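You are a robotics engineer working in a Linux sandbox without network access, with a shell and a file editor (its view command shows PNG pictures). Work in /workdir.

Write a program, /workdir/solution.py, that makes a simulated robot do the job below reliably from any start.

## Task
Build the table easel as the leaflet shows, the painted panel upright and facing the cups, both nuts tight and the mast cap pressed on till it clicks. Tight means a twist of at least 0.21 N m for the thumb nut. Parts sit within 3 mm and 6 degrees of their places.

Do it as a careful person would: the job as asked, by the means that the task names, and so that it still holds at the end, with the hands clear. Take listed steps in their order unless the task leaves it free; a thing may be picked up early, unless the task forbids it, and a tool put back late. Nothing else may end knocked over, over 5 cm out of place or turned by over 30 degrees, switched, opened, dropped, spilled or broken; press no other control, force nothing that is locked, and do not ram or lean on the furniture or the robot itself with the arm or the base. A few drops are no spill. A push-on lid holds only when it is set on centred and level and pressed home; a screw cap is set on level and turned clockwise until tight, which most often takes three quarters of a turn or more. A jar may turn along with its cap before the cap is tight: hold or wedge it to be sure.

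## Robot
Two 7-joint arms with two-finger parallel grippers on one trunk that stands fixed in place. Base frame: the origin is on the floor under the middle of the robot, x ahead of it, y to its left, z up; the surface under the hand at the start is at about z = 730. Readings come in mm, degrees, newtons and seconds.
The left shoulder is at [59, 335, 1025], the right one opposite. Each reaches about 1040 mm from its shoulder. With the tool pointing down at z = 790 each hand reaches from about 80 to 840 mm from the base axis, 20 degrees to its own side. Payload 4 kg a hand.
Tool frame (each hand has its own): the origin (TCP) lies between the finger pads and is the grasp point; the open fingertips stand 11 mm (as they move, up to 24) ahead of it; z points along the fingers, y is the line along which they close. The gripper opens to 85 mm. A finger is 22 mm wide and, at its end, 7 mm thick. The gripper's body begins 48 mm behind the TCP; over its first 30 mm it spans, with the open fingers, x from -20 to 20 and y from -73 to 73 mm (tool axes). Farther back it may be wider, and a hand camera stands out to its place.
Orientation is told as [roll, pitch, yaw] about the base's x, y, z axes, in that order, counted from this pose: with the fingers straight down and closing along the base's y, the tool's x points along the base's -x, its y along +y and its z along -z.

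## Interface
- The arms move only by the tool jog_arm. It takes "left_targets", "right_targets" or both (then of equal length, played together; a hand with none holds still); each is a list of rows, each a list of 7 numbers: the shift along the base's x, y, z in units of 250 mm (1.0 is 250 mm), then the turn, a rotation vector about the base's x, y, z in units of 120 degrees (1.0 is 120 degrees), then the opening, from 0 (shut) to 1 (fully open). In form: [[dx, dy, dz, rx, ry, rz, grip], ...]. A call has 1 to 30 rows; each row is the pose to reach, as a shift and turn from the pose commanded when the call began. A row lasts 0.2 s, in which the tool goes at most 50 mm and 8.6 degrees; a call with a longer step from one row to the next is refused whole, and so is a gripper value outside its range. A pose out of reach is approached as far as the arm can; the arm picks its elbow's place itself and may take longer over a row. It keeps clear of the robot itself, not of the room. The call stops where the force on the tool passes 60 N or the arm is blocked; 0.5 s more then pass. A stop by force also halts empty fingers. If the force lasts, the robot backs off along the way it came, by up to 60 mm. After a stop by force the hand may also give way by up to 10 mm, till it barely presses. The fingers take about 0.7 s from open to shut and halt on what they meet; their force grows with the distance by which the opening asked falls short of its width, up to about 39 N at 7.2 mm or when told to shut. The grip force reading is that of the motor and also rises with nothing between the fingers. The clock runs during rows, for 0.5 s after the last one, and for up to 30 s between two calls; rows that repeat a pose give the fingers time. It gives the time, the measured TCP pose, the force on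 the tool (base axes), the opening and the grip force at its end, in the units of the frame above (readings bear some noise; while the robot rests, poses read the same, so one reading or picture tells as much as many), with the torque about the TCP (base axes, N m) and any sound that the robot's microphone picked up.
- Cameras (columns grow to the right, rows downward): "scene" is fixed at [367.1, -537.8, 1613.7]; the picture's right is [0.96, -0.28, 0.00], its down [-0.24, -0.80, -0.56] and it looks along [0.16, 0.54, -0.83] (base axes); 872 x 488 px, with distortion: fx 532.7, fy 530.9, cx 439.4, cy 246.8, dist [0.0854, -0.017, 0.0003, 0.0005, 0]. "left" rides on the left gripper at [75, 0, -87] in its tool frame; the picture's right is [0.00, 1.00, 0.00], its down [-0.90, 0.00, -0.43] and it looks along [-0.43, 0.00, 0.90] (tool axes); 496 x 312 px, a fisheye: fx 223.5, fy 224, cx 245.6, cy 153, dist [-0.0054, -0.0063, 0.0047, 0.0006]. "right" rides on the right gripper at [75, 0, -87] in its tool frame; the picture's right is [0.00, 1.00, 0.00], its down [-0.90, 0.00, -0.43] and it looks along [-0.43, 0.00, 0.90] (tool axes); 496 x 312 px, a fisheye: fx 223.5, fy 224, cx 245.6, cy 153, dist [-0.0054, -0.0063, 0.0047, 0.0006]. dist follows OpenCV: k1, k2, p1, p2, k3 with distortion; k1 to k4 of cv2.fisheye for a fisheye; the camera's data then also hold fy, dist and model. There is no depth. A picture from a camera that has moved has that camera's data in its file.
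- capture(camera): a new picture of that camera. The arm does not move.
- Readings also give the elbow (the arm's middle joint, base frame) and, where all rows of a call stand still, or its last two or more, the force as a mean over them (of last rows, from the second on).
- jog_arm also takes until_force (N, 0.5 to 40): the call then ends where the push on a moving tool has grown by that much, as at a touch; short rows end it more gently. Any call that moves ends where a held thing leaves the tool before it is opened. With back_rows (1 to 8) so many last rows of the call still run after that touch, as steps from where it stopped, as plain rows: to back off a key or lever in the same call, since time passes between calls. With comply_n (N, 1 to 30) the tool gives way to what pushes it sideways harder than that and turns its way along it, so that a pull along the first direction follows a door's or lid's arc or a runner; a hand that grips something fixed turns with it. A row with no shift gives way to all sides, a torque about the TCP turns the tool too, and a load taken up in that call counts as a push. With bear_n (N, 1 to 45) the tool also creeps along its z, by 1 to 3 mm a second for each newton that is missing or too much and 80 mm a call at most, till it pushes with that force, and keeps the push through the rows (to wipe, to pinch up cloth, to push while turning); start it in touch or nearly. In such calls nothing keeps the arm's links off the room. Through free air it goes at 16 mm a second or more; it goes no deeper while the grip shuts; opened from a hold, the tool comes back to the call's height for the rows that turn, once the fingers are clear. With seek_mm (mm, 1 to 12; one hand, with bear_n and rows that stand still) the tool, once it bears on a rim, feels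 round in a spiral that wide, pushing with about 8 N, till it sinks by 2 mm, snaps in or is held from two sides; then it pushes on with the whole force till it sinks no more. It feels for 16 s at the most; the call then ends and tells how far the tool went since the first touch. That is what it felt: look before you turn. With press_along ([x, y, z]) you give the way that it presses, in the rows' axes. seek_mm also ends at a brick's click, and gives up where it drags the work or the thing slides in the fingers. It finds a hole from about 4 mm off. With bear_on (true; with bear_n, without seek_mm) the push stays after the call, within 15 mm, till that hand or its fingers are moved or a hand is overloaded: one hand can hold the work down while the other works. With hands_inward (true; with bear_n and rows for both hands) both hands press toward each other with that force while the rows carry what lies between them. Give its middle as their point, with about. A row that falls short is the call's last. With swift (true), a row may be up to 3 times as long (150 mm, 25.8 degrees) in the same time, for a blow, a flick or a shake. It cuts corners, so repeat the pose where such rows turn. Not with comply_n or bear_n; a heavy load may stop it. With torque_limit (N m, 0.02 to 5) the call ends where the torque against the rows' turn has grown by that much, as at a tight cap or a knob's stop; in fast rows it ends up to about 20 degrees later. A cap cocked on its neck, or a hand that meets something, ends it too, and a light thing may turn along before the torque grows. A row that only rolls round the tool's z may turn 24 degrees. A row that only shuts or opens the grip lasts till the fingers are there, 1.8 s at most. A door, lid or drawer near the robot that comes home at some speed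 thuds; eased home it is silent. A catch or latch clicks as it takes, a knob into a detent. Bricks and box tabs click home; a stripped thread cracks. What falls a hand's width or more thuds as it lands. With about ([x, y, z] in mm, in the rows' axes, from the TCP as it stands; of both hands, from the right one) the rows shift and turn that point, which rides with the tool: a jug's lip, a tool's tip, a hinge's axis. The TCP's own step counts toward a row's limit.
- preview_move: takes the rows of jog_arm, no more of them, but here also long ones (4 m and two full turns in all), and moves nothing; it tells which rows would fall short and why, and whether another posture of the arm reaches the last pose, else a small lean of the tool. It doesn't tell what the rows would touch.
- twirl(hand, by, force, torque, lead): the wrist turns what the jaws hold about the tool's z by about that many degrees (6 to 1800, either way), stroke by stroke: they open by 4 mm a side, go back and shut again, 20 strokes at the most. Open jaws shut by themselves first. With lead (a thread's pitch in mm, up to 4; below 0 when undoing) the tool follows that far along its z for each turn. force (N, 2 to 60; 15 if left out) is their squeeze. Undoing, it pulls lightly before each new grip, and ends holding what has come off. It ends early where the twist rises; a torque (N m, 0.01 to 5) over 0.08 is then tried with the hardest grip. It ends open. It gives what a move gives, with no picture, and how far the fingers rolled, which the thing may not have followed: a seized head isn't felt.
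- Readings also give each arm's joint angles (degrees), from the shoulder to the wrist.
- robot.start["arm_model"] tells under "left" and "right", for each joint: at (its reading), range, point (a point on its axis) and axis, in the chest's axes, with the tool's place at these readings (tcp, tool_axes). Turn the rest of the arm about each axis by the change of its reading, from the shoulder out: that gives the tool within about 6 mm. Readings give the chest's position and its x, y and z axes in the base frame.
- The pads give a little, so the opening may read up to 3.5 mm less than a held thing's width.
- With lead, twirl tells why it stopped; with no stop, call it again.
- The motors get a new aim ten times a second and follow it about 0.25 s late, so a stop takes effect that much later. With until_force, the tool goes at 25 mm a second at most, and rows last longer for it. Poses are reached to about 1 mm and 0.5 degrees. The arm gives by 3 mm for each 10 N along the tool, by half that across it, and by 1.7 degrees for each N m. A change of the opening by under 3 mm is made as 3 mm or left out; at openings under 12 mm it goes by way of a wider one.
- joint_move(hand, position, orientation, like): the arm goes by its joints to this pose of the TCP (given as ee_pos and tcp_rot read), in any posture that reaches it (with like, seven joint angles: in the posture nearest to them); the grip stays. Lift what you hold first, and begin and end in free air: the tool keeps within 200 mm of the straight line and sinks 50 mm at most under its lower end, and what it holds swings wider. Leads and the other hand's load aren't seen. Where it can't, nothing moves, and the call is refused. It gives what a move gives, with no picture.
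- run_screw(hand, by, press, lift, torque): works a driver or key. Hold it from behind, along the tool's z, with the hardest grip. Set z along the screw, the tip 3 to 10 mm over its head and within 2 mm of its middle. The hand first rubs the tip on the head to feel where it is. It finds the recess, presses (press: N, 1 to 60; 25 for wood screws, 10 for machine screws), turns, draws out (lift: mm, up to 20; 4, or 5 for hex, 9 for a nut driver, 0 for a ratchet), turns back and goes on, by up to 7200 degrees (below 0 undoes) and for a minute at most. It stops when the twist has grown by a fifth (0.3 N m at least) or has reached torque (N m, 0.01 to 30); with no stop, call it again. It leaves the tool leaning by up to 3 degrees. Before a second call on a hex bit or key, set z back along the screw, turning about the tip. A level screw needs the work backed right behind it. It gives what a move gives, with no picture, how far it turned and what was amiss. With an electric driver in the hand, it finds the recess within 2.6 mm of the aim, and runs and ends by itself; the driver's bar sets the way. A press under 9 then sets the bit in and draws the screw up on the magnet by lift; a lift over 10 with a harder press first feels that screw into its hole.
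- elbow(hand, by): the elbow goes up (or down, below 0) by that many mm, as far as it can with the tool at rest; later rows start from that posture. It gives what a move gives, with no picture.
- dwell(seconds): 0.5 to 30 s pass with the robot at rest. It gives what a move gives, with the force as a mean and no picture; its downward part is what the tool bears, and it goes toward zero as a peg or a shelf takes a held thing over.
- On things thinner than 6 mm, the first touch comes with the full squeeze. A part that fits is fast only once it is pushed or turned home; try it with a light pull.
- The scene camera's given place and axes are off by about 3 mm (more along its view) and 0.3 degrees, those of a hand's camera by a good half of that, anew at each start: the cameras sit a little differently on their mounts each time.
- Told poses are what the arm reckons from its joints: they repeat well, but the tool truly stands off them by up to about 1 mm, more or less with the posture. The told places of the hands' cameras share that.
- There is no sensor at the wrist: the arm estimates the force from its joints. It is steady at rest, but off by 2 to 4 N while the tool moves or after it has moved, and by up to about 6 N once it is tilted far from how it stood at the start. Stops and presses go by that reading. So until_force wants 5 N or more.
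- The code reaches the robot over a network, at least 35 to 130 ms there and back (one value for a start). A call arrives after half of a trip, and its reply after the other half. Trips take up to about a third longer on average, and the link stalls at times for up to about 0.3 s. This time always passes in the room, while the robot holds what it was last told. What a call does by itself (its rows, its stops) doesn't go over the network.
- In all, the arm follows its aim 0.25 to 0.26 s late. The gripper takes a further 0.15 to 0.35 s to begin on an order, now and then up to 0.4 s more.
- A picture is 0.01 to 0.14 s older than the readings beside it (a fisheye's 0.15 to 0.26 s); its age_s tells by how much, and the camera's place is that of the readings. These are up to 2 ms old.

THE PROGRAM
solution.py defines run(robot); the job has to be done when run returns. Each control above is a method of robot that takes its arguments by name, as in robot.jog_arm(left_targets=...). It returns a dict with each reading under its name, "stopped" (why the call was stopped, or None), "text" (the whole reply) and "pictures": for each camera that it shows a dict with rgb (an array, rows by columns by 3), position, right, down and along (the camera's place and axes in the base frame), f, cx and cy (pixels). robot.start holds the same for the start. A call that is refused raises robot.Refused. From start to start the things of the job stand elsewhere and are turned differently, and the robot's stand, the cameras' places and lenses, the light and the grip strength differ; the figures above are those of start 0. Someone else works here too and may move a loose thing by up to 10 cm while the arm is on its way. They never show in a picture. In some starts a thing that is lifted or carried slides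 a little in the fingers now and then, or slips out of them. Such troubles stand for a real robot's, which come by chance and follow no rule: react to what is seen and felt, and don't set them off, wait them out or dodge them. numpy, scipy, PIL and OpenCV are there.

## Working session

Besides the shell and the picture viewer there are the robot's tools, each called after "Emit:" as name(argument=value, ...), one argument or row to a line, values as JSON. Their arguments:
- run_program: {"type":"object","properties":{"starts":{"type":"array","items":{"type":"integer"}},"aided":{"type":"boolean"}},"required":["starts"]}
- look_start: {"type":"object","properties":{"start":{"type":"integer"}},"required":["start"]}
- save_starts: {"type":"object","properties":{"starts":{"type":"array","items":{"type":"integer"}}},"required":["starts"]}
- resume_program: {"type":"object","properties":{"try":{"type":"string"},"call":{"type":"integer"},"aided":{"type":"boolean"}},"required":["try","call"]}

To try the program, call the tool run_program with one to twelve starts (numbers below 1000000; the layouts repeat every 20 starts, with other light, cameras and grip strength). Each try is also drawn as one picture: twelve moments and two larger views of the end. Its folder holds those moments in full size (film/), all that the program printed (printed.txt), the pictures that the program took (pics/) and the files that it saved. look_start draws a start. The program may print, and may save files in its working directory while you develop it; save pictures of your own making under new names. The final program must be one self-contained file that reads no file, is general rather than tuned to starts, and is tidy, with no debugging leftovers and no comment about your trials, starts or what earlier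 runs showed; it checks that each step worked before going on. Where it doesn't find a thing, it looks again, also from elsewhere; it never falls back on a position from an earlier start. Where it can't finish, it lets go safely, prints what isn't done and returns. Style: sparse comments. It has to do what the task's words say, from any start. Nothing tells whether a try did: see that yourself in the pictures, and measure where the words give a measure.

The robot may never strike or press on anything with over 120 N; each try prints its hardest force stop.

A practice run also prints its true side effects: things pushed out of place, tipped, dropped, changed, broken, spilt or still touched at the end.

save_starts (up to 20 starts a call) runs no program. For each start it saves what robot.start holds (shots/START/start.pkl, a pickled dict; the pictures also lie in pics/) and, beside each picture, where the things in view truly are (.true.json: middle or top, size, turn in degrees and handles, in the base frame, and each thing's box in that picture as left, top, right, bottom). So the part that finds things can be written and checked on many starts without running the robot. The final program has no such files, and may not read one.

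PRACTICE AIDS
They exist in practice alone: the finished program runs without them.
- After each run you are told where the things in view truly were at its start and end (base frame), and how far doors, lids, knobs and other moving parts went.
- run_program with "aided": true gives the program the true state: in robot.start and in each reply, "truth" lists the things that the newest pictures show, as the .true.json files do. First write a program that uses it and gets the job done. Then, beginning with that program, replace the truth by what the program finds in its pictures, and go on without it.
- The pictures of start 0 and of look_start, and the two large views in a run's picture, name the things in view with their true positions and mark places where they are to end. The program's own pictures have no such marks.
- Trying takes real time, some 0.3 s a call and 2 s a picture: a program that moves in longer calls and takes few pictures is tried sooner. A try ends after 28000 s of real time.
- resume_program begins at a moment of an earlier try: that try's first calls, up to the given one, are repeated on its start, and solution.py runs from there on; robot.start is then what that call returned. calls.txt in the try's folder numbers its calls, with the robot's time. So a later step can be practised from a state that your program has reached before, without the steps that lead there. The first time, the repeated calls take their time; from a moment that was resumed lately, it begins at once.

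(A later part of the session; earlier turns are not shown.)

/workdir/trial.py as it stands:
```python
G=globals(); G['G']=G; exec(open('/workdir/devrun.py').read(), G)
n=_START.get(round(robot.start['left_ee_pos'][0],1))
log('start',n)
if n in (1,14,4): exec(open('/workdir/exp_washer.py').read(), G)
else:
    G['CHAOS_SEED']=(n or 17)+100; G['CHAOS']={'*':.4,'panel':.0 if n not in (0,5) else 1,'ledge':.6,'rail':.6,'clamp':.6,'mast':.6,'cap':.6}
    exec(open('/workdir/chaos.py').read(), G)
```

```bash
cd /workdir && cat src/h_rig.py
```

```text
# ---------------------------------------------------------------- moving and looking

# The table stands in a corner: the arms keep within this distance to the left of the mat's middle.
WALL = 662.


class Astray(Exception):
    """A thing is not where it was believed to be."""


class Lost(Failed):
    """A thing is nowhere to be seen."""


class Blocked(Failed):
    """An arm was held up on its way."""


class Rig:
    """The robot and what it knows of the table."""

    def __init__(self, robot):
        self.robot = robot
        self.arms = [Arm(robot.start, name) for name in ('left', 'right')]
        self.things, self.fitted, self.views, self.faults = [], {}, [], []
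        self.mat = self.base = None
        self.heard, self.redone = '', set()
        self.reply = robot.start  # dev

    def read(self, reply):
        for arm in self.arms:
            arm.read(reply)
            if arm.thing:
                arm.thing.T = arm.at @ arm.hold
        self.heard += str(reply.get('heard') or '')
        self.reply = reply  # dev
        if reply.get('heard'): log('   heard', reply['heard'])  # dev

    def jog(self, paths, touching=False, **options):
        """Plays each arm's poses. Returns why the robot stopped, if it did."""
        count = max(map(len, paths.values())) + 1
        paths = {arm: list(path) + [path[-1]] * (count - len(path)) for arm, path in paths.items()}
        size = 20 if any(gap(arm.aim, T)[1] > 80 for arm, path in paths.items() for T in path) else 30
        for first in range(0, count, size):
            pieces = {arm: path[first:first + size] for arm, path in paths.items()}
            targets = {f'{arm.name}_targets': rows_for(arm, piece) for arm, piece in pieces.items()}
            reply = self.robot.jog_arm(**targets, **options)
            self.read(reply)
            stopped = reply['stopped'] or ('out of reach' if 'out of reach' in reply['text'] else '')
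            if stopped and 'as was asked' not in stopped: log('   STOP', stopped[:150], [l for l in reply['text'].split('\n') if 'reach' in l])  # dev
            for arm, piece in pieces.items():
                if not stopped:
                    arm.aim = piece[-1]
                elif "row's line" in stopped:
                    line = chain([arm.aim, *piece], .2, 1.)
                    arm.aim = min(line, key=lambda T: np.hypot(*gap(T, arm.at)))
                else:
                    arm.aim = arm.at
            if 'left the tool' in stopped:
                if any(arm.thing for arm in paths):
                    raise Astray
                # Shut fingers that come away from a touch are taken to have lost something.
                here = min(range(first, count)[:size], key=lambda i: sum(np.hypot(*gap(path[i], arm.at)) for arm, path in paths.items()))
                return self.jog({arm: chain([arm.aim, *path[here:]]) for arm, path in paths.items()}, touching, **options)
            if stopped:
                return stopped
        if not touching:
            for arm in paths:
                # The joints stick a little, so the commanded pose is learnt from many readings.
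                miss = offset(arm.at, arm.aim, np.zeros(3))
                if norm(miss[:3]) > 1.2 or norm(miss[3:]) > .6: log('   miss', miss)  # dev
                arm.aim = nudged(arm.aim, miss * (.2 if norm(miss[:3]) < 1.5 and norm(miss[3:]) < .8 else 1), arm.aim[:3, 3])
        return ''

    def move(self, arm, *goals, touching=False):
        if self.jog({arm: chain([arm.aim, *goals])}, touching):
            raise Blocked(f'the {arm.name} arm was held up')

    def feel(self, arm, goal, force=7., step=4.):
        """A straight move that ends at a touch. Tells whether it met something."""
        return bool(self.jog({arm: between(arm.aim, goal, step)}, True, until_force=force))

    def push(self, arm, goal, force=7., step=4.):
        """The same, but the force reading is unsteady, so a stop counts only if it comes again at the same place."""
        stopped = self.feel(arm, goal, force, step)
        for _ in range(3):
            if stopped and gap(arm.at, goal)[0] > .8:
                before, stopped = arm.at, self.feel(arm, goal, force + 1, min(step, 2))
                if gap(arm.at, before)[0] < 1.5:
                    break
        return stopped

    def jaws(self, arm, width):
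        arm.grip = width
        self.jog({arm: [arm.aim]}, True)

    def room(self, arm, *without):
        """What an arm has to keep clear of. For no arm in particular, the other one does not count."""
        things = [t for t in self.things if t not in without and not (arm and t is arm.thing)]
        wall = Solids.of([box(1500, (WALL, WALL + 500), (0, 1500), pose(self.mat.middle))])
        return Room(things, [wall] + [a.bulk() for a in self.arms if arm and a is not arm])

    def balls(self, arm):
        if arm.thing:
            return np.vstack([hand_balls(round(arm.opening)), load_balls(arm.thing, arm.hold)])
        return hand_balls(round(max(arm.opening, arm.grip)))

    def travel(self, arm, goal, then=()):
        """Takes the hand to a pose, around what is in the way, if it can go on from there. Tells whether it went."""
        room, balls = self.room(arm), self.balls(arm)
        path, q = arm.route(arm.q, arm.aim, goal, balls, room, then)
        for y, yaw in itertools.product((200, 420), (60, 200)):
            if path is None:
                middle = pose([460, y * arm.side, 1100], rot(Z * yaw * arm.side) @ DOWN)
                first, q = arm.route(arm.q, arm.aim, middle, balls, room)
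                more, q = arm.route(q, middle, goal, balls, room, then) if first else (None, None)
                path = more and first + more
        if path is None:
            return False
        q = arm.follow(arm.q, path)[-1]  # dev
        said = self.robot.preview_move(**{f'{arm.name}_targets': rows_for(arm, spread(np.array(path), 30))})['text']  # dev
        began = self.reply['t']  # dev
        stopped = self.jog({arm: path})
        if stopped or np.abs(q - arm.q).max() > .2 or 'row' in said or self.reply['t'] - began > .3 * len(path) + 2: log('   travel', arm.name, len(path), '%.1fs' % (self.reply['t'] - began), np.degrees(q).round(), np.degrees(arm.q).round(), said[:200])  # dev
        if stopped and stopped != 'out of reach':
            raise Blocked(f'the {arm.name} arm was held up')
        return not stopped

    def park(self, arm, afresh=False):
        if gap(arm.aim, arm.rest)[0] > 20 and not self.travel(arm, arm.rest):
            high = np.r_[arm.aim[:2, 3], max(arm.aim[2, 3], arm.rest[2, 3])]
            if not any(self.travel(arm, arm.within_reach(pose(high, R @ arm.aim[:3, :3]))) for R in (swing(arm.aim[:3, 2], -Z), LEVEL)):
                self.jog({arm: between(arm.aim, arm.within_reach(pose(high, arm.aim[:3, :3])))})
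        if afresh or gap(arm.aim, arm.rest)[0] > 20 or not arm.at_ease(arm.q):
            began, q = self.reply['t'], arm.q  # dev
            angles = Rotation.from_matrix(arm.rest[:3, :3] @ DOWN).as_euler('xyz', degrees=True)
            for _ in range(3):
                with contextlib.suppress(self.robot.Refused):
                    self.read(self.robot.joint_move(hand=arm.name, position=arm.rest[:3, 3].tolist(), orientation=angles.tolist(),
                                                    like=np.degrees(arm.home).tolist()))
                    arm.aim = arm.rest if gap(arm.at, arm.rest)[0] < 3 else arm.at
                    break
            if gap(arm.aim, arm.rest)[0] > 20:
                raise Blocked(f'the {arm.name} arm could not be taken aside')
            log('   unwound', arm.name, np.degrees(q).round(), np.degrees(arm.q).round(), '%.1fs' % (self.reply['t'] - began), gap(arm.at, arm.aim))  # dev

    def reach(self, arm, goal, then=()):
        if not self.travel(arm, goal, then):
            self.park(arm, True)
            self.jaws(arm, arm.grip)
            if not self.travel(arm, goal, then) and not self.travel(arm, goal):
                raise Blocked(f'the {arm.name} arm found no way')

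    def unwind(self):
        """Rests an arm whose elbow or wrist has drifted into an awkward posture."""
        for arm in self.arms:
            if not arm.at_ease(arm.route(arm.q, arm.aim, arm.rest, self.balls(arm), self.room(arm))[1]):
                self.park(arm)

    def other(self, arm):
        return self.arms[arm is self.arms[0]]

    def use(self, arm):
        if not self.other(arm).thing:
            self.park(self.other(arm))

    def look(self, arm):
        reply = self.robot.capture(camera=arm.name)
        picture = reply['pictures'][arm.name]
        # The hand's pose and the camera's are two noisy readings of the same thing.
        arm.lenses.append(inv(arm.at) @ camera_pose(picture))
        lens = squared(np.mean(arm.lenses, 0))
        arm.at = squared((arm.at + camera_pose(picture) @ inv(lens)) / 2)
        if arm.thing:
            arm.thing.T = arm.at @ arm.hold
        view = View(picture, arm.at, arm.opening, arm.mount)
        view.told = arm.at @ lens
        view.number = self.shots = getattr(self, 'shots', -1) + 1  # dev
        view.truth = reply.get('truth')  # dev
        view.before = dict(things=[(t.kind, t.T) for t in self.things], fitted={k: self.things.index(t) for k, t in self.fitted.items() if t in self.things}, hand=arm.name, held=arm.thing and self.things.index(arm.thing), seat=arm.seat, width=arm.plan and arm.plan.grip.width)  # dev
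        self.views.append(view)
        return view

    def vantage(self, target, distance, unlike=(), side=np.zeros(3)):
        """Takes a picture of a point from a clear spot toward a side, unlike the given views. None if there is no such spot."""
        leans = [np.zeros(3)] + [n * a for a in (20, 40, 55) for n in circle(10)]
        turns = [rot(lean) @ rot(Z * yaw) @ DOWN for lean in leans for yaw in range(0, 360, 30)]
        sight = rot(Y * -12) @ Z
        tools = np.array([pose(target - R @ (EYE + sight * distance), R) for R in turns])
        eyes = target - tools[:, :3, :3] @ sight * distance
        alike = sum(20 * ramp(unit(eyes - target) @ unit(v.T[:3, 3] - target), .75, .97) for v in unlike)
        alike -= 60 * unit(eyes - target) @ side
        others = [t for t in self.things if not t.shape.solids.distance(place(inv(t.T), [target])).min() < 8]
        points, spots = target + np.vstack([circle(6) * 15, Z * 5]), []
        for thing in (t for t in others if t.kind != 'mat'):
            points = points[thing.shape.solids.distance(place(inv(thing.T), points)).min(1) > 2]
        for arm in (a for a in self.arms if not a.thing):
            away = np.array([np.dot(gap(arm.aim, T), (.01, .04)) for T in tools])
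            spots += [(cost, arm, T, eye) for cost, T, eye in zip(strain(arm, tools) + away + alike, tools, eyes) if cost < np.inf]
        tries, rooms = 12, {arm: self.room(arm if self.other(arm).thing else None) for arm in self.arms}
        for _, arm, tool, eye in sorted(spots, key=lambda s: s[0]):
            if not any(t.shape.hides(place(inv(t.T), eye), place(inv(t.T), points)).sum() > 1 for t in others if t.kind != 'mat'):
                if rooms[arm].admits(self.balls(arm), [tool], 25):
                    self.use(arm)
                    if self.travel(arm, tool):
                        return self.look(arm)
                    tries -= 1
                    if not tries:
                        break

    # ------------------------------------------------------------ taking stock

    def find_mat(self):
        self.views = [View(self.robot.start['pictures'][a.name], a.at, a.opening, a.mount) for a in self.arms]
        for x in (400, 500, None):
            self.mat = landmark(Chart(self.views, (150, 950), (-650, 750), [], 5.), 'mat', [], np.arange(-8, 9, 2.))
            if self.mat:
                self.things.append(self.mat)
                return
            if x:
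                self.jog({a: between(a.aim, pose([x, 230 * a.side, 1120], DOWN)) for a in self.arms})
                for arm in self.arms:
                    self.look(arm)
        raise Failed('the mat was not found')

    def chart(self, views, cell=3., back=330, others=None):
        x, y = self.mat.middle[:2]
        return Chart(views, (x - 270, x + back), (y - 550, y + 570), others or self.things, cell)

    def tune(self):
        calibrate(self.things, self.views, [FLAT if t.kind in LANDMARKS else doubt(3., .5) for t in self.things], (5, 3, 2, 1.5))

    def survey(self):
        self.find_mat()
        for arm in self.arms:
            arm.mount.patch = place(self.mat.T, grid((-160, 160), (-425, 425), 14, 0.).reshape(-1, 3))
        for x, height, pitch, y in [(-100, 255, 15, y) for y in (0, 160, 320)] + [(0, 270, -5, y) for y in (320, 160, 0)]:
            R = rot(Y * pitch) @ DOWN
            tools = [pose(place(self.mat.T, [x, y + first, height]) - R @ EYE, R) for first in (75, -405)]
            self.jog({arm: between(arm.aim, arm.within_reach(T)) for arm, T in zip(self.arms, tools)})
            for arm in self.arms:
                self.look(arm)
        self.tune()
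        self.base = landmark(self.chart(self.views, 5.), 'base', self.things, np.arange(-45, 46, 3.))
        if not self.base:
            raise Failed('the base was not found')
        self.things.append(self.base)
        chart = self.chart(self.views, 4., 450)
        self.things += filter(None, [landmark(chart, 'leaflet', self.things, np.arange(-40, 41, 2.))])
        self.things += search(chart, 'panel', 1, self.things)
        self.tune()
        self.take_stock(self.views)
        self.things += search(self.chart(self.views), 'block', 1, self.things)
        self.tune()
        for fallen in (False, True):
            for spots in ([(200, -300), (200, 0), (200, 300)], [(-80, -460), (-200, 0), (-80, 480)]):
                if self.missing():
                    for x, y in spots:
                        self.vantage(place(self.mat.T, [x, y, 0]), 250, self.views[-6:] if fallen else ())
                    self.take_stock(self.views, fallen)
        for thing in list(self.things):
            self.things += fixtures(thing, self.mat)

    def missing(self):
        counts = {kind: n - sum(t.kind == kind for t in self.things) for kind, n in KIT.items()}
        return {kind: n for kind, n in counts.items() if n > 0}

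    def take_stock(self, views, fallen=False):
        chart = self.chart(views)
        for kind, count in self.missing().items():
            self.things += search(chart, kind, count, self.things, fallen)

    def inspect(self, thing, count):
        """Fits a thing's pose to new close pictures from several sides, and to one more if it fits them poorly."""
        views, earlier, others = [], best_views(thing, thing.views, self.things, 2), [t for t in self.things if t is not thing]
        for more in (count, 1):
            for view in filter(None, (self.vantage(thing.middle, 130 + thing.shape.radius, views) for _ in range(more))):
                views.append(view)
                seen = Thing(thing.kind, thing.T)
                refine(seen, [view], others, (6, 4, 3, 2), doubt(3., 3.))
                if merit(seen, [view], others) < .2:
                    self.note('gone', [view], [thing])  # dev
                    raise Astray
            thing.views = views + earlier
            polish(thing, thing.views, self.things, thing.fallen)
            self.note('inspect', views, [thing])  # dev
            if not views or merit(thing, views, others) > .55:
                break

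    def recover(self, thing):
        """Finds a thing again that has been moved or has fallen."""
        others = [t for t in self.things if t is not thing]
        # One that has not fallen may still stand about where it stood.
        self.things = others + [Thing(thing.kind, thing.T)] * bool(not thing.fallen or thing.kind == 'panel' and thing.T[2, 3] < MAT + 50)
        last = thing.middle * [1, 1, 0] + Z * MAT if thing.fallen else thing.middle
        everywhere = [place(self.mat.T, [x, y, 0]) for x, y in ((-120, 300), (150, 350), (150, 0), (150, -350), (-120, -300), (-150, 0))]
        views = []
        try:
            for spots in ([last, last], [last], sorted(everywhere, key=lambda p: norm(p - last))[:3], everywhere):
                for spot in spots:
                    views += filter(None, [self.vantage(spot, 260, views[-2:])])
                if not views:
                    continue
                xs, ys = last[:2, None] + [-220, 220]
                chart = Chart(views, xs, ys, others) if len(spots) < 3 else self.chart(views, others=others)
                for found in search(chart, thing.kind, 1, others, thing.fallen):
                    thing.T, thing.views, thing.checked = found.T, views, False
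                    self.note('recover', views, [thing])  # dev
                    return
        finally:
            self.things = others + [thing]
        raise Lost(f'the {thing.kind} was lost')

    def note(self, tag, views, things, *more):  # dev
        import pickle  # dev
        said = []  # dev
        for t in things:  # dev
            truth = [q for v in views for q in (getattr(v, 'truth', None) or []) if t.kind in q['name'] and not (t.kind in ('mast', 'panel') and q['name'].endswith(('cap', 'clamp')))]  # dev
            near = min(truth, key=lambda q: norm(t.middle - q['centre'])) if truth else None  # dev
            said.append('%s m%.2f' % (t.kind, merit(t, views[-1:], self.things)) + (' e%s t%d/%d' % ((t.middle - near['centre']).round(1), round(angle(t.T[:3, 2], Z)), near['tilt']) if near else ''))  # dev
        log('%.0f' % self.reply['t'], tag, '#%s' % [getattr(v, 'number', -1) for v in views], *said, *more)  # dev
        with open('notes.pkl', 'ab') as f:  # dev
            for v in views: pickle.dump(dict(tag=tag, n=getattr(v, 'number', -1), png=cv2.imencode('.png', v.rgb)[1], cam=(v.focal, v.centre, v.bend, v.told, v.mount.error, v.grey), tool=v.tool, width=v.width, truth=getattr(v, 'truth', None), before=getattr(v, 'before', None), things=[(t.kind, t.T, t in things) for t in self.things]), f)  # dev


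def rows_for(arm, poses):
    rows, last = [], np.zeros(3)
    for T in poses:
        turn = rotvec(T[:3, :3] @ arm.aim[:3, :3].T)
        last = min(turn, turn - 360 * unit(turn), key=lambda r: norm(r - last))
        rows.append(np.r_[(T[:3, 3] - arm.aim[:3, 3]) / 250, last / 120, arm.grip / 85].tolist())
    return rows


def fixtures(thing, mat):
    """The holders in which the kit's small parts and the panel come."""
    floor = thing.T[:3, 3] * [1, 1, 0] + Z * MAT
    if thing.kind == 'washer' and thing.T[2, 3] > MAT + 4:
        return [Thing('bar', pose(floor, mat.T[:3, :3]))]
    if thing.kind == 'peg':
        along = unit(thing.T[:3, 2] * [1, 1, 0])
        return [Thing('cradle', pose(floor + along * 18, swing(X, along)))]
    if thing.kind == 'panel':
        return [Thing('feet', pose(floor, swing(Y, thing.T[:3, 1] * [1, 1, 0])))]
    return []
```

```bash
cd /workdir && sed -n 1,480p src/i_job.py
```

```text
# ---------------------------------------------------------------- building

# The leaflet's steps: a part, and on which side of the easel it goes.
STEPS = [(kind, side) for kind, sides in (
    ('upright', SIDES), ('peg', SIDES), ('ledge', [0]), ('rail', [0]), ('washer', SIDES), ('nut', SIDES), ('mast', [0]),
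    ('peg', [0]), ('panel', [0]), ('clamp', [0]), ('cap', [0]), ('cup', SIDES)) for side in sides]
SEARCH = [np.zeros(3)] + [n * r for r, k in ((.7, 4), (1.4, 6), (2.2, 9)) for n in circle(k)[np.argsort(np.arange(k) % 3, kind='stable')]]
PECKS = (0, .6, -.6, 1.2, -1.2, .3, -.3, .9, -.9, 1.7, -1.7)
# The thread's pitch, the height of a tight nut on its post, and more turning than it takes to get there.
PITCH, SEAT, RUN = 1.2, 172., 2900.
TWIST = .25
# Sharp-edged fits go in corner first: the corner, the tilt, where it starts beside its place and how far past that it is drawn.
CORNERS = {
    'ledge': ((-10.5, 0, 0), (0, -15, 0), (-2, 2.5, 0), (2, 0, 0)),
    'mast': ((-4.2, 7.7, -21), (-10, -14, 0), (2, -2.5, 0), (-2.5, 1.2, 0)),
    'clamp': ((-7.5, 11.5, 0), (-8, -10, 0), (-1.5, 1.5, 0), (2.5, -1.2, 0)),
    'cup': ((-19, 0, 4), (0, -8, 0), (2.2, 0, 0), (-.4, 0, 0)),
}
# How deep that corner is when the tilted part rests on the rim.
DIPS = {'ledge': 5.4, 'mast': 1.8, 'clamp': 2.3}


class Misfit(Exception):
    """A part does not go in, or its place is not to be seen."""


class Site:
    """Where a part first meets its place (entry), where it is let go (handed), where it ends, and what guides it.

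    Over the last `lead` mm before its entry it is already between other parts.
    """

    def __init__(self, kind, entry, final, guides, lead=0., rest=0.):
        self.kind, self.entry, self.final, self.guides, self.lead = kind, entry, final, guides, lead
        self.way = unit(final[:3, 3] - entry[:3, 3])
        self.handed = shifted(final, -self.way * rest)
        self.corner, self.tilt, self.aside, self.past = np.array(CORNERS.get(kind, np.zeros((4, 3)))) @ entry[:3, :3].T
        self.track = [self.before(lead + (12 if rest else 22)), self.before(3), self.before(-16 if kind == 'ledge' else -4), self.handed]
        if kind == 'panel':
            self.track.insert(0, shifted(self.track[0], entry[:3, 0] * -45))

    def before(self, distance, aside=0.):
        # The ledge keeps what tilt its play allows, which spares the arm's reach.
        tilts = ((-100, -85, -18, -10, -6, -3.5), (0, .07, .07, .25, .45, 1)) if self.kind == 'ledge' else ((-3.5, -2), (0, 1))
        T = turned(self.entry, self.tilt * np.interp(distance, *tilts), self.entry[:3, 3] + self.corner)
        return shifted(T, aside - self.way * distance)

    def depth(self, T):
        """How far a part's leading corner has gone in."""
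        return self.way @ (place(T, self.corner @ self.entry[:3, :3]) - self.entry[:3, 3] - self.corner)

    def short(self, thing):
        """How far a held part still has to go."""
        return self.way @ (self.handed[:3, 3] - thing.T[:3, 3])


class Builder(Rig):
    def site(self, kind, side):
        def on(thing, at, depth, R=LEVEL, **more):
            final = thing.T @ pose(at, R)
            return Site(kind, final @ pose(Z * depth), final, [thing], **more)

        def across(height):
            a, b = (place(post.T, Z * height) for post in posts)
            return pose((a + b) / 2, swing(Y, (b - a) * [1, 1, 0]))

        posts = [self.fitted.get(('upright', s)) for s in SIDES]
        post, ledge, rail, mast = (self.fitted.get(key) for key in (('upright', side), ('ledge', 0), ('rail', 0), ('mast', 0)))
        if kind == 'upright':
            return on(self.base, (0, side * POST, 0), 20)
        if kind == 'peg':
            return on(post, (-10, 0, 32), -30, LYING) if side else on(rail, (13, 0, 13.2), -30, LYING.T, rest=14)
        if kind == 'ledge':
            return Site(kind, across(146), across(35.5), posts, 38)
        if kind == 'rail':
            return Site(kind, across(184), across(146), posts)
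        if kind in ('washer', 'nut'):
            return Site(kind, *[pose(place(post.T, Z * z)) for z in (184, 171 if kind == 'washer' else 179)], [post])
        if kind == 'mast':
            return on(rail, (0, 0, 22), 21)
        if kind == 'panel':
            return on(ledge, (-21.5, 0, 10), 10, lead=10)
        if kind == 'clamp':
            return on(mast, (0, 0, 28), 28, lead=9)
        if kind == 'cap':
            return on(mast, (0, 0, 56), 9)
        # A cup's bottom has play; only its wall, which begins higher up, fits closely.
        return on(self.base, (-80, side * 36, -8), 4, lead=4)

    def loose(self, kind):
        return [t for t in self.things if t.kind == kind and t not in self.fitted.values()]

    # ------------------------------------------------------------ keeping track

    def follow_easel(self, views, guides=()):
        """Brings the easel, and then the parts that are to guide the next one, in line with the pictures. False if it is not there."""
        parts = [self.base, *self.fitted.values()]
        poses, level = [part.T for part in parts], shifted(self.base.T, Z * (MAT + 26 - self.base.T[2, 3]))
        update(self.base, views, self.things, doubt((.7, .7, .3), (.01, .01, .2)), doubt((4., 4., .3), (.01, .01, 2.)), level, parts[1:])
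        if not self.shown(parts, views[-1:]):
            for part, T in zip(parts, poses):
                part.T = T
            return False
        for thing in guides:
            R, step = thing.T[:3, :3], next((k for k, t in self.fitted.items() if t is thing), None)
            if thing.kind == 'upright':
                foot = R @ (-Z * 10 - thing.shape.middle)
                update(thing, views, self.things, doubt((.4, .4, .15), (.3, .3, 1.), R, foot),
                       doubt((.6, .6, .15), (1.2, 1.2, 1.5), R, foot), self.site(*step).final)
            elif thing.kind == 'mast':
                foot = R @ (-Z * 10 - thing.shape.middle)
                update(thing, views, self.things, doubt((.6, .6, .25), (.6, .8, .6), R, foot),
                       doubt((1., 1., .3), (1., 1.2, 1.2), R, foot), self.site(*step).final)
            elif thing.kind == 'peg':
                update(thing, views, self.things, doubt((.4, .4, 1.), .5, R), doubt((.4, .4, 8.), 2., R),
                       self.site(*step).final, jumps=[thing.T @ pose(Z * -d) for d in (5, 10, 15)])
            elif thing.kind == 'panel':
                self.follow_lean(thing, views, self.things)
            elif step:
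                update(thing, views, self.things, doubt((.8, .8, .25), (.25, .25, .4)), doubt((2.5, 2.5, .4), (.7, .7, 1.)))
        return True

    def shown(self, things, views):
        """False if the pictures should show the things well and do not."""
        shown = due = 0
        for thing in things:
            fit, others = Thing(thing.kind, thing.T), [t for t in self.things if t is not thing]
            refine(fit, views, others, (3, 2, 1.5), doubt(.7, .5))
            shown, due = support(fit, views, others) + (shown, due)
        log('   shown', things[0].kind, round(shown), round(due)) if shown < .5 * due else None  # dev
        return shown > .44 * due - 15

    def review(self):
        """Looks the easel over from two sides, and finds it again if it has been moved."""
        parts, views = [self.base, *self.fitted.values()], []
        for _ in range(2):
            views += filter(None, [self.vantage(place(self.base.T, [-30, 0, 60]), 300, views)])
        if views and not self.follow_easel(views, parts[1:]):
            others = [t for t in self.things if t not in parts]
            x, y, _ = self.base.middle
            found = landmark(Chart(views, (x - 260, x + 260), (y - 300, y + 300), others, 5.), 'base', others, np.arange(-60, 61, 3.))
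            change = found.T @ inv(self.base.T) if found else np.eye(4)
            for part in parts:
                part.T = squared(change @ part.T)
            self.follow_easel(views, parts[1:])
        self.note('review', views, parts)  # dev
        return views

    def follow_lean(self, panel, views, others):
        """Measures how the panel leans on its foot, and where it stands if the pictures show its face."""
        foot, (normal, across, _) = panel.T[:3, 3], panel.T[:3, :3].T
        facing = abs(unit(views[-1].T[:3, 3] - panel.middle) @ normal) > .45
        near, far = (doubt((d, d * (1 + 2 * facing), .4), (.3, lean, .7), panel.T[:3, :3], foot - panel.middle)
                     for d, lean in ((.7, 1.), (1.5, 5.)))
        jumps = [turned(righted(panel.T), across * a) for a in (-5, -2.5, 0, 2.5, 5)]
        update(panel, views, others, near, far, jumps=jumps + [shifted(panel.T, across * 4 * s) for s in SIDES if facing])

    def face(self, panel):
        """Measures the easel with a picture of the panel's painted side, and gives that picture."""
        side = unit(-panel.T[:3, 0] - Y * .25 * sum(arm.side for arm in self.arms if arm.thing))
        view = self.vantage(panel.middle - Z * 30, 290, side=side)
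        return view if view and self.follow_easel([view], [self.fitted['ledge', 0]]) else None

    def watch(self, arm):
        """The hand that holds the panel sees only its edge, so the other one looks how it hangs."""
        panel, R = arm.thing, arm.at[:3, :3]
        view = self.face(panel)
        if view:
            pinch = place(arm.at, Z * 15)
            near, far = (doubt((d, 1., d), (.3, turn, .3), R, pinch - panel.middle) for d, turn in ((1.5, 1.), (4., 7.)))
            jumps = [turned(panel.T, R[:, 1] * a, pinch) for a in (-16, -8, -4, 4, 8, 16)]
            was = panel.T  # dev
            if update(panel, [view], self.things, near, far, jumps=jumps):
                slide = offset(inv(arm.at) @ panel.T, arm.hold, place(inv(panel.T), pinch)) * [1, 0, 1, 0, 1, 0]
                arm.hold = arm.seat = nudged(arm.hold, slide, Z * 15)
            self.note('watch', [view], [panel, self.fitted['ledge', 0]], offset(panel.T, was, panel.shape.middle).round(1))  # dev
        self.park(self.other(arm))

    def follow_load(self, arm, view, slide=3., jolted=False):
        """Measures how the part sits in the fingers. A jolt is likely to have turned it there."""
        thing, R = arm.thing, arm.at[:3, :3]
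        pinch = place(arm.at, Z * (tip(arm.plan.grip.width) - 6))
        # The hand's own camera cannot tell how a peg or a washer tilts.
        tilt = 1. if thing.kind in ('peg', 'washer') else 7.
        near = doubt((.5, .2, .5), (.3, 3. if jolted else .6, .3), R, pinch - thing.middle)
        far = doubt((slide, .2, slide), (.4, tilt, .5), R, pinch - thing.middle)
        jumps = [turned(thing.T, R[:, 1] * a, pinch) for a in (-18, -8, 8, 18) if tilt > 1]
        jumps += [shifted(thing.T, R @ n * 5) for n in (X, -X, Z, -Z) if slide > 1]
        old, hold = arm.glimpse

        def credible(T):
            stayed, moved = (resemblance(thing.kind, old, old.tool @ hold, view, P) for P in (arm.at @ hold, T))
            log('   slip? %.2f %.2f' % (stayed, moved), offset(T, arm.at @ hold, thing.shape.middle).round(1))  # dev
            return stayed < max(.25, moved - .12) and thing.kind not in ('washer', 'panel')

        slipped = update(thing, [view], self.things, near, far, arm.at @ arm.seat, jumps=jumps, credible=credible)
        arm.hold = inv(arm.at) @ thing.T
        arm.glimpse = view, arm.hold
        if slipped or jolted:
            arm.seat = arm.hold

    # ------------------------------------------------------------ taking and letting go

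    def confirm(self, thing, view):
        """Makes sure that a thing is still there, and measures its place once more."""
        seen, others = Thing(thing.kind, thing.T), [t for t in self.things if t is not thing]
        tilt = .3 if levelled(thing, others) else 2.
        if thing.kind == 'panel':
            self.follow_lean(seen, [view], others)
        else:
            update(seen, [view], others, doubt((1., 1., .4), (tilt, tilt, 1.5)), doubt((4., 4., .4), (tilt, tilt, 6.)))
        if support(seen, [view], others)[1] > 40 and merit(seen, [view], others) < .33:
            self.note('not there', [view], [thing])  # dev
            raise Astray
        was = thing.T  # dev
        thing.T = seen.T
        self.note('take', [view], [thing], offset(thing.T, was, thing.shape.middle).round(1))  # dev

    def seize(self, thing, way):
        arm, grip = way.arm, way.grip
        self.use(arm)
        arm.grip = way.gapes[0]
        tool = thing.T @ way.taken
        self.reach(arm, backed(tool), [tool, lifted(arm, thing, tool)])
        self.confirm(thing, self.look(arm))
        if thing.kind == 'panel':
            thing.T = righted(thing.T, .2)
        tool = thing.T @ way.taken
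        self.move(arm, backed(tool, 22))
        # A washer that lies flat offers so little edge that the fingertips have to brush the ground.
        sink = 1.6 * (thing.kind == 'washer' and thing.T[2, 3] < ground(thing.middle, self.things, .1) + 2)
        if self.push(arm, shifted(tool, -Z * sink)) and gap(arm.at, tool)[0] > 2.5:
            log('   blocked', gap(arm.at, tool), arm.force)  # dev
            self.move(arm, backed(tool))
            raise Astray
        before = offset(arm.at, tool, np.zeros(3))[:3]  # dev
        self.jaws(arm, max(grip.width - 4, 0) if thing.kind == 'cup' else 0)
        log('   grip', arm.opening, round(grip.width, 1), offset(arm.at, tool, np.zeros(3)), before)  # dev
        if not max(grip.width - 4, arm.grip + 1.5) < arm.opening < grip.width + 2.5:
            self.jaws(arm, way.gapes[0])
            self.move(arm, backed(tool))
            raise Astray
        # The fingers centre a part and square it up, but leave it as it was along the pads.
        miss = offset(inv(tool) @ arm.at, np.eye(4), np.zeros(3)) * [1, 0, 1, 0, 1, 0]
        arm.thing, arm.plan, arm.hold = thing, way, inv(way.given @ pose(miss[:3], rot(miss[3:])))
        arm.seat, arm.source, arm.glimpse = arm.hold, arm.at @ arm.hold, (self.look(arm), arm.hold)

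    def take(self, thing, way):
        arm = way.arm
        self.seize(thing, way)
        if thing.kind == 'panel':
            self.move(arm, freed(thing, arm.aim))
        self.jog({arm: between(arm.aim, lifted(arm, thing, arm.aim), 6 if thing.kind == 'panel' else 16)})

    def let_go(self, arm, site=None):
        thing, arm.thing = arm.thing, None
        thing.views = []
        self.jaws(arm, arm.plan.gapes[1])
        if site and site.kind == 'peg':
            self.shove(arm, thing, site)
        self.jog({arm: between(arm.aim, withdrawn(arm, arm.aim))})

    def escape(self, arm):
        """Opens the hand and backs it out into free air."""
        room, arm.thing = self.room(arm), None
        self.jaws(arm, arm.plan.gapes[1])
        out = -arm.aim[:3, 2]
        ways = [out, unit(out + Z), Z, unit(Z - X), -X]
        way = next((w for w in ways if room.admits(self.balls(arm), [shifted(arm.aim, w * d) for d in (15, 30, 50)], -1)), out)
        self.feel(arm, arm.within_reach(shifted(arm.aim, way * 50), REACH, 262), 15, 8)

    def set_down(self, arm, final):
        thing = arm.thing
        self.reach(arm, shifted(final, Z * 35) @ inv(arm.hold), [final @ inv(arm.hold)])
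        view = self.look(arm)
        self.follow_load(arm, view)
        self.note('stage', [view], [thing])  # dev
        self.bring(arm, shifted(final, Z * 8))
        self.push(arm, shifted(final, -Z * .5) @ inv(arm.hold), 6, 2)
        thing.T = final
        self.let_go(arm)

    def put_back(self, arm):
        arm.plan.gapes = arm.plan.gapes[::-1]
        self.set_down(arm, arm.source)

    def clutter(self, thing):
        return Solids.join(t.shape.bulk.moved(t.T) for t in self.things if t not in (thing, self.mat))

    def stages(self, thing):
        """Poses on free spots of the mat in which a part may be easier to take, the likelier ones first."""
        spots = place(self.mat.T, grid((-135, 136), (-390, 391), 15, 0.).reshape(-1, 3))
        spots, solids = spots[place(inv(self.base.T), spots)[:, 0] < 0], self.clutter(thing)
        free = np.minimum(solids.distance(spots + Z * 5).min(1), solids.distance(spots + Z * 100).min(1) - 40)
        spots, free = spots[free > 25], free[free > 25]
        spots = spots[np.argsort(np.abs(spots[:, 1]) / 4 + np.abs(spots[:, 0] - 480) / 3 - np.minimum(free, 70) * 3)]
        rests = [usual_rest(thing.kind)]
        if thing.T[2, :3] @ rests[0][2] < .6:
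            rests += [LYING] if thing.kind in ROUND else [rot((X if thing.kind == 'clamp' else Y) * s * 90) for s in SIDES]
        hull, options = spread(thing.shape.hull, 60), []
        for (n, rest), yaw in itertools.product(enumerate(rests), (0, 90, 180, 270)):
            R, chosen = rot(Z * yaw) @ rest, []
            for spot in spots if yaw == 0 or thing.kind not in ROUND or n else ():
                if len(chosen) < 5 and all(norm(spot - p) > 80 for p in chosen):
                    T = pose(spot - R @ thing.shape.middle * [1, 1, 0] - Z * (thing.shape.hull @ R[2]).min(), R)
                    if solids.distance(place(T, hull)).min() > 8:
                        options.append((3 * n + len(chosen), T))
                        chosen.append(spot)
        return [T for _, T in sorted(options, key=lambda option: option[0])]

    def restage(self, thing, track=None):
        """Puts a part down elsewhere, or another way up, so that it can be taken for its place."""
        if thing.kind == 'panel':
            raise Failed('there is no way to take the panel')
        room = self.room(None, thing)
        stages = [T for T in self.stages(thing) if T[2, :3] @ usual_rest(thing.kind)[2] < .9
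                  or not track or plan(self.arms, room, Thing(thing.kind, T), track, 12)]
        # A tilted part that cannot be taken square is taken a little askew.
        up = max(np.vstack([thing.T[:3, :3].T, -thing.T[:3, :3].T]), key=lambda axis: axis[2])
        askew = Thing(thing.kind, turned(thing.T, rotvec(swing(up, Z)) / 2, thing.middle))
        for like, final in itertools.product([thing, askew][:1 + (angle(up, Z) > 8)], stages):
            way = plan(self.arms, room, like, [shifted(final, Z * 35), final], 12)
            if way:
                way.taken = inv(thing.T) @ like.T @ way.taken
                log('restage', thing.kind, describe(way, thing.T, final))  # dev
                self.take(thing, way)
                self.set_down(way.arm, final)
                thing.fallen |= thing.kind == 'peg'
                self.inspect(thing, 1)
                return True
        self.budge(thing, stages)
        thing.fallen = True
        self.recover(thing)
        return True

    def slides(self, thing):
        """Low, straight ways on which a part gets out onto the open mat, as three shifts each, the best first."""
        room, solids, hull, options = self.room(None, thing), self.clutter(thing), place(thing.T, spread(thing.shape.hull, 90)), []
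        for length, way in itertools.product((30, 60, 100, 150, 210), [rot(Z * a) @ self.base.T[:3, 0] for a in range(0, 360, 30)]):
            shift = way * length + Z * (MAT - hull[:, 2].min())
            free = min(solids.distance(hull + shift).min(), solids.distance(hull + shift + Z * 100).min() - 35, 40)
            steps = np.arange(0, length + 1, 5)
            for rise in (3, 14, 30) if free > 15 and ground(hull + shift, [self.mat], .1).min() > MAT - 1 else ():
                if room.admits(np.c_[hull, np.zeros(len(hull))], [pose(Z * rise + way * d) for d in steps], np.minimum(steps / 15 - 2, 1.5)):
                    options.append((length / 10 + rise / 3 - free, [Z * rise, Z * rise + way * length, shift]))
                    break
        return [slide for _, slide in sorted(options, key=lambda option: option[0])]

    def budge(self, thing, stages):
        """Holds a part wherever the fingers fit. One in the open is turned over, one in a tight spot is slid out."""
        room, options = self.room(None, thing), pinches(thing)
        if options and (thing.kind in ROUND or self.clutter(thing).distance(place(thing.T, thing.shape.hull)).min() > 15):
            for final in (shifted(T, Z * 5) for T in stages[:12]):
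                way = plan(self.arms, room, thing, [shifted(final, Z * 35), final], 12, options)
                if way:
                    log('budge lift', thing.kind, describe(way, thing.T, final))  # dev
                    self.take(thing, way)
                    return self.set_down(way.arm, final)
        slides = self.slides(thing)
        found = plan_slide(self.arms, room, thing, slides, options) or plan_slide(self.arms, room, thing, slides, pinches(thing, 2.5))
        if not found:
            raise Failed(f'there is no way to take the {thing.kind}')
        way, path = found
        first = thing.T @ way.taken
        log('budge slide', thing.kind, describe(way, thing.T, thing.T), [T[:3, 3] - first[:3, 3] for T in path])  # dev
        self.seize(thing, way)
        for T in [way.arm.aim @ inv(first) @ T for T in path]:
            self.push(way.arm, T, 9)
        self.let_go(way.arm)

    # ------------------------------------------------------------ putting together

    def bring(self, arm, T, touching=False):
        self.move(arm, T @ inv(arm.hold), touching=touching)

    def sight(self, arm, step, views, jolted=False):
        """Measures the held part and its place, with a new picture and the earlier ones that still hold."""
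        views.append(self.look(arm))
        old, hold = self.site(*step), arm.hold  # dev
        self.follow_load(arm, views[-1], jolted=jolted)
        if not self.follow_easel(views, self.site(*step).guides):
            self.note('no easel', views[-1:], [self.base])  # dev
            raise Misfit
        site = self.site(*step)  # dev
        self.note('sight', views[-1:], [arm.thing] + site.guides, 'hold', offset(arm.hold, hold, np.zeros(3)).round(1), 'site', offset(site.entry, old.entry, np.zeros(3)).round(1))  # dev
        return self.site(*step)

    def approach(self, arm, step):
        """Carries the held part to just before its place, looking past it on the way."""
        site, views = self.site(*step), []
        tool, *then = site.track @ inv(arm.hold)
        past = shifted(tool, X * -55 if step[0] == 'ledge' else (tool[:3, 0] @ site.way * site.way - tool[:3, 0]) * 35)
        clear = self.room(arm).admits(self.balls(arm), [past] + between(past, tool, 10), 3)
        if step[0] in ('peg', 'panel') or not clear or arm.stretch(past) > REACH or not self.travel(arm, past, [tool, *then]):
            self.reach(arm, tool, then)
        if step[0] == 'panel':
            self.watch(arm)
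        site = self.sight(arm, step, views)
        if step[0] == 'panel':
            self.bring(arm, shifted(site.track[1], site.entry[:3, 0] * 2))
            site = self.sight(arm, step, views)
            self.push(arm, shifted(site.before(4), site.entry[:3, 0] * 2) @ inv(arm.hold))
            return site
        self.move(arm, site.track[0] @ inv(arm.hold), site.before(site.lead + 9) @ inv(arm.hold))
        site = self.sight(arm, step, views)
        if site.lead:
            self.feel(arm, site.before(4) @ inv(arm.hold))
        return site

    def insert(self, arm, step):
        """Brings the held part into its place. Where it catches, it is drawn back and tried a little to the side."""
        kind, site = step[0], self.approach(arm, step)
        for attempt, aside in enumerate(SEARCH[:5] if kind in (*CORNERS, 'peg') else SEARCH):
            aside = swing(Z, site.way) @ aside * (1.7 if kind in ('rail', 'washer') else 1)
            if kind == 'peg':
                self.bring(arm, site.before(3, 2 * aside))
                if all(self.probe(arm, site, depth, 2 * aside) for depth in (11, site.depth(site.handed) + 1)):
                    return
            elif kind == 'cup':
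                self.bring(arm, site.before(4, aside + site.aside))
                path = [site.before(-depth, aside + shift) @ inv(arm.hold) for depth, shift in ((2, site.aside), (2, site.past), (4.5, site.past))]
                stopped = self.jog({arm: chain([arm.aim, *path], 1.5, 1.5)}, True, until_force=8)
                log('   cup', bool(stopped), 'left %.1f' % site.short(arm.thing), arm.force)  # dev
                if site.short(arm.thing) < 1.5 or self.slide_home(arm, site, aside):
                    return
            elif kind in CORNERS:
                if self.angle_in(arm, step, aside) and self.slide_home(arm, self.site(*step), 0.):
                    return
            else:
                bias = site.entry[:3, 0] * -1.2 * (kind == 'panel')
                self.bring(arm, site.before(3, aside + bias))
                stopped = self.feel(arm, site.before(-3.5, aside + bias) @ inv(arm.hold), 7, 1.5)
                caught = stopped or site.depth(arm.thing.T) < 1.9
                log('   caught %.1f' % site.depth(arm.thing.T), arm.force) if caught else None  # dev
                if (not caught or site.short(arm.thing) < 5.5) and self.slide_home(arm, site, aside):
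                    return
            self.draw_out(arm, site)
            if kind == 'panel':
                self.retreat(arm, step)
                site = self.approach(arm, step)
            elif attempt % 3 == 1 or kind in (*CORNERS, 'peg', 'upright'):
                site = self.sight(arm, step, [], kind == 'upright')
        raise Misfit

    def slide_home(self, arm, site, aside):
        """Pushes a part on to its seat. Tells whether it is in far enough to be let go."""
        thing, length = arm.thing, site.depth(site.handed)
        for force in (7, 10, 11, 12):
            start = site.depth(thing.T)
            depths = np.r_[np.arange(start + 4, length - 2, 5), length - .5, length + 1]
            stopped = self.jog({arm: [site.before(-d, aside) @ inv(arm.hold) for d in depths]}, True, until_force=force)
            off = thing.T[:3, 3] - site.final[:3, 3] + site.way * site.short(thing)  # dev
            log('   home', bool(stopped), 'left %.1f' % site.short(thing), 'off', off.round(1), arm.force, arm.moment)  # dev
            if site.short(thing) < (5.5 if thing.kind == 'cap' else 2.5):
                return True
            if site.depth(thing.T) < 5 or force > 7 and site.depth(thing.T) < start + 3.5:
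                break
            # The force reading is unsteady, so a stop is tried again.
            self.jog({arm: [shifted(arm.aim, -site.way * 1.5)]}, True)
        # A part that only binds in the fingers sinks home by itself.
        return site.depth(thing.T) > (6.5 if thing.kind == 'panel' else min(6, .4 * length))

    def draw_out(self, arm, site):
        depth = max(site.depth(arm.thing.T), 0)
        clear = shifted(site.before(-2 * depth), -site.way * (2 * depth + 2))
        self.jog({arm: chain([arm.aim, clear @ inv(arm.hold), site.before(4) @ inv(arm.hold)], 5, 4)}, True)

    def retreat(self, arm, step):
        """Draws the held part back the way it came."""
        site = self.site(*step)
        for T in site.track[-3::-1]:
            if site.depth(T) < site.depth(arm.thing.T):
                self.feel(arm, T @ inv(arm.hold), 15, 5)

    def yielded(self, site, view, most):
        """How far a peg's hole has given way, by a picture."""
        guide = site.guides[0] if site.guides[0].kind == 'rail' else self.base
        others = [t for t in self.things if t is not guide]
```

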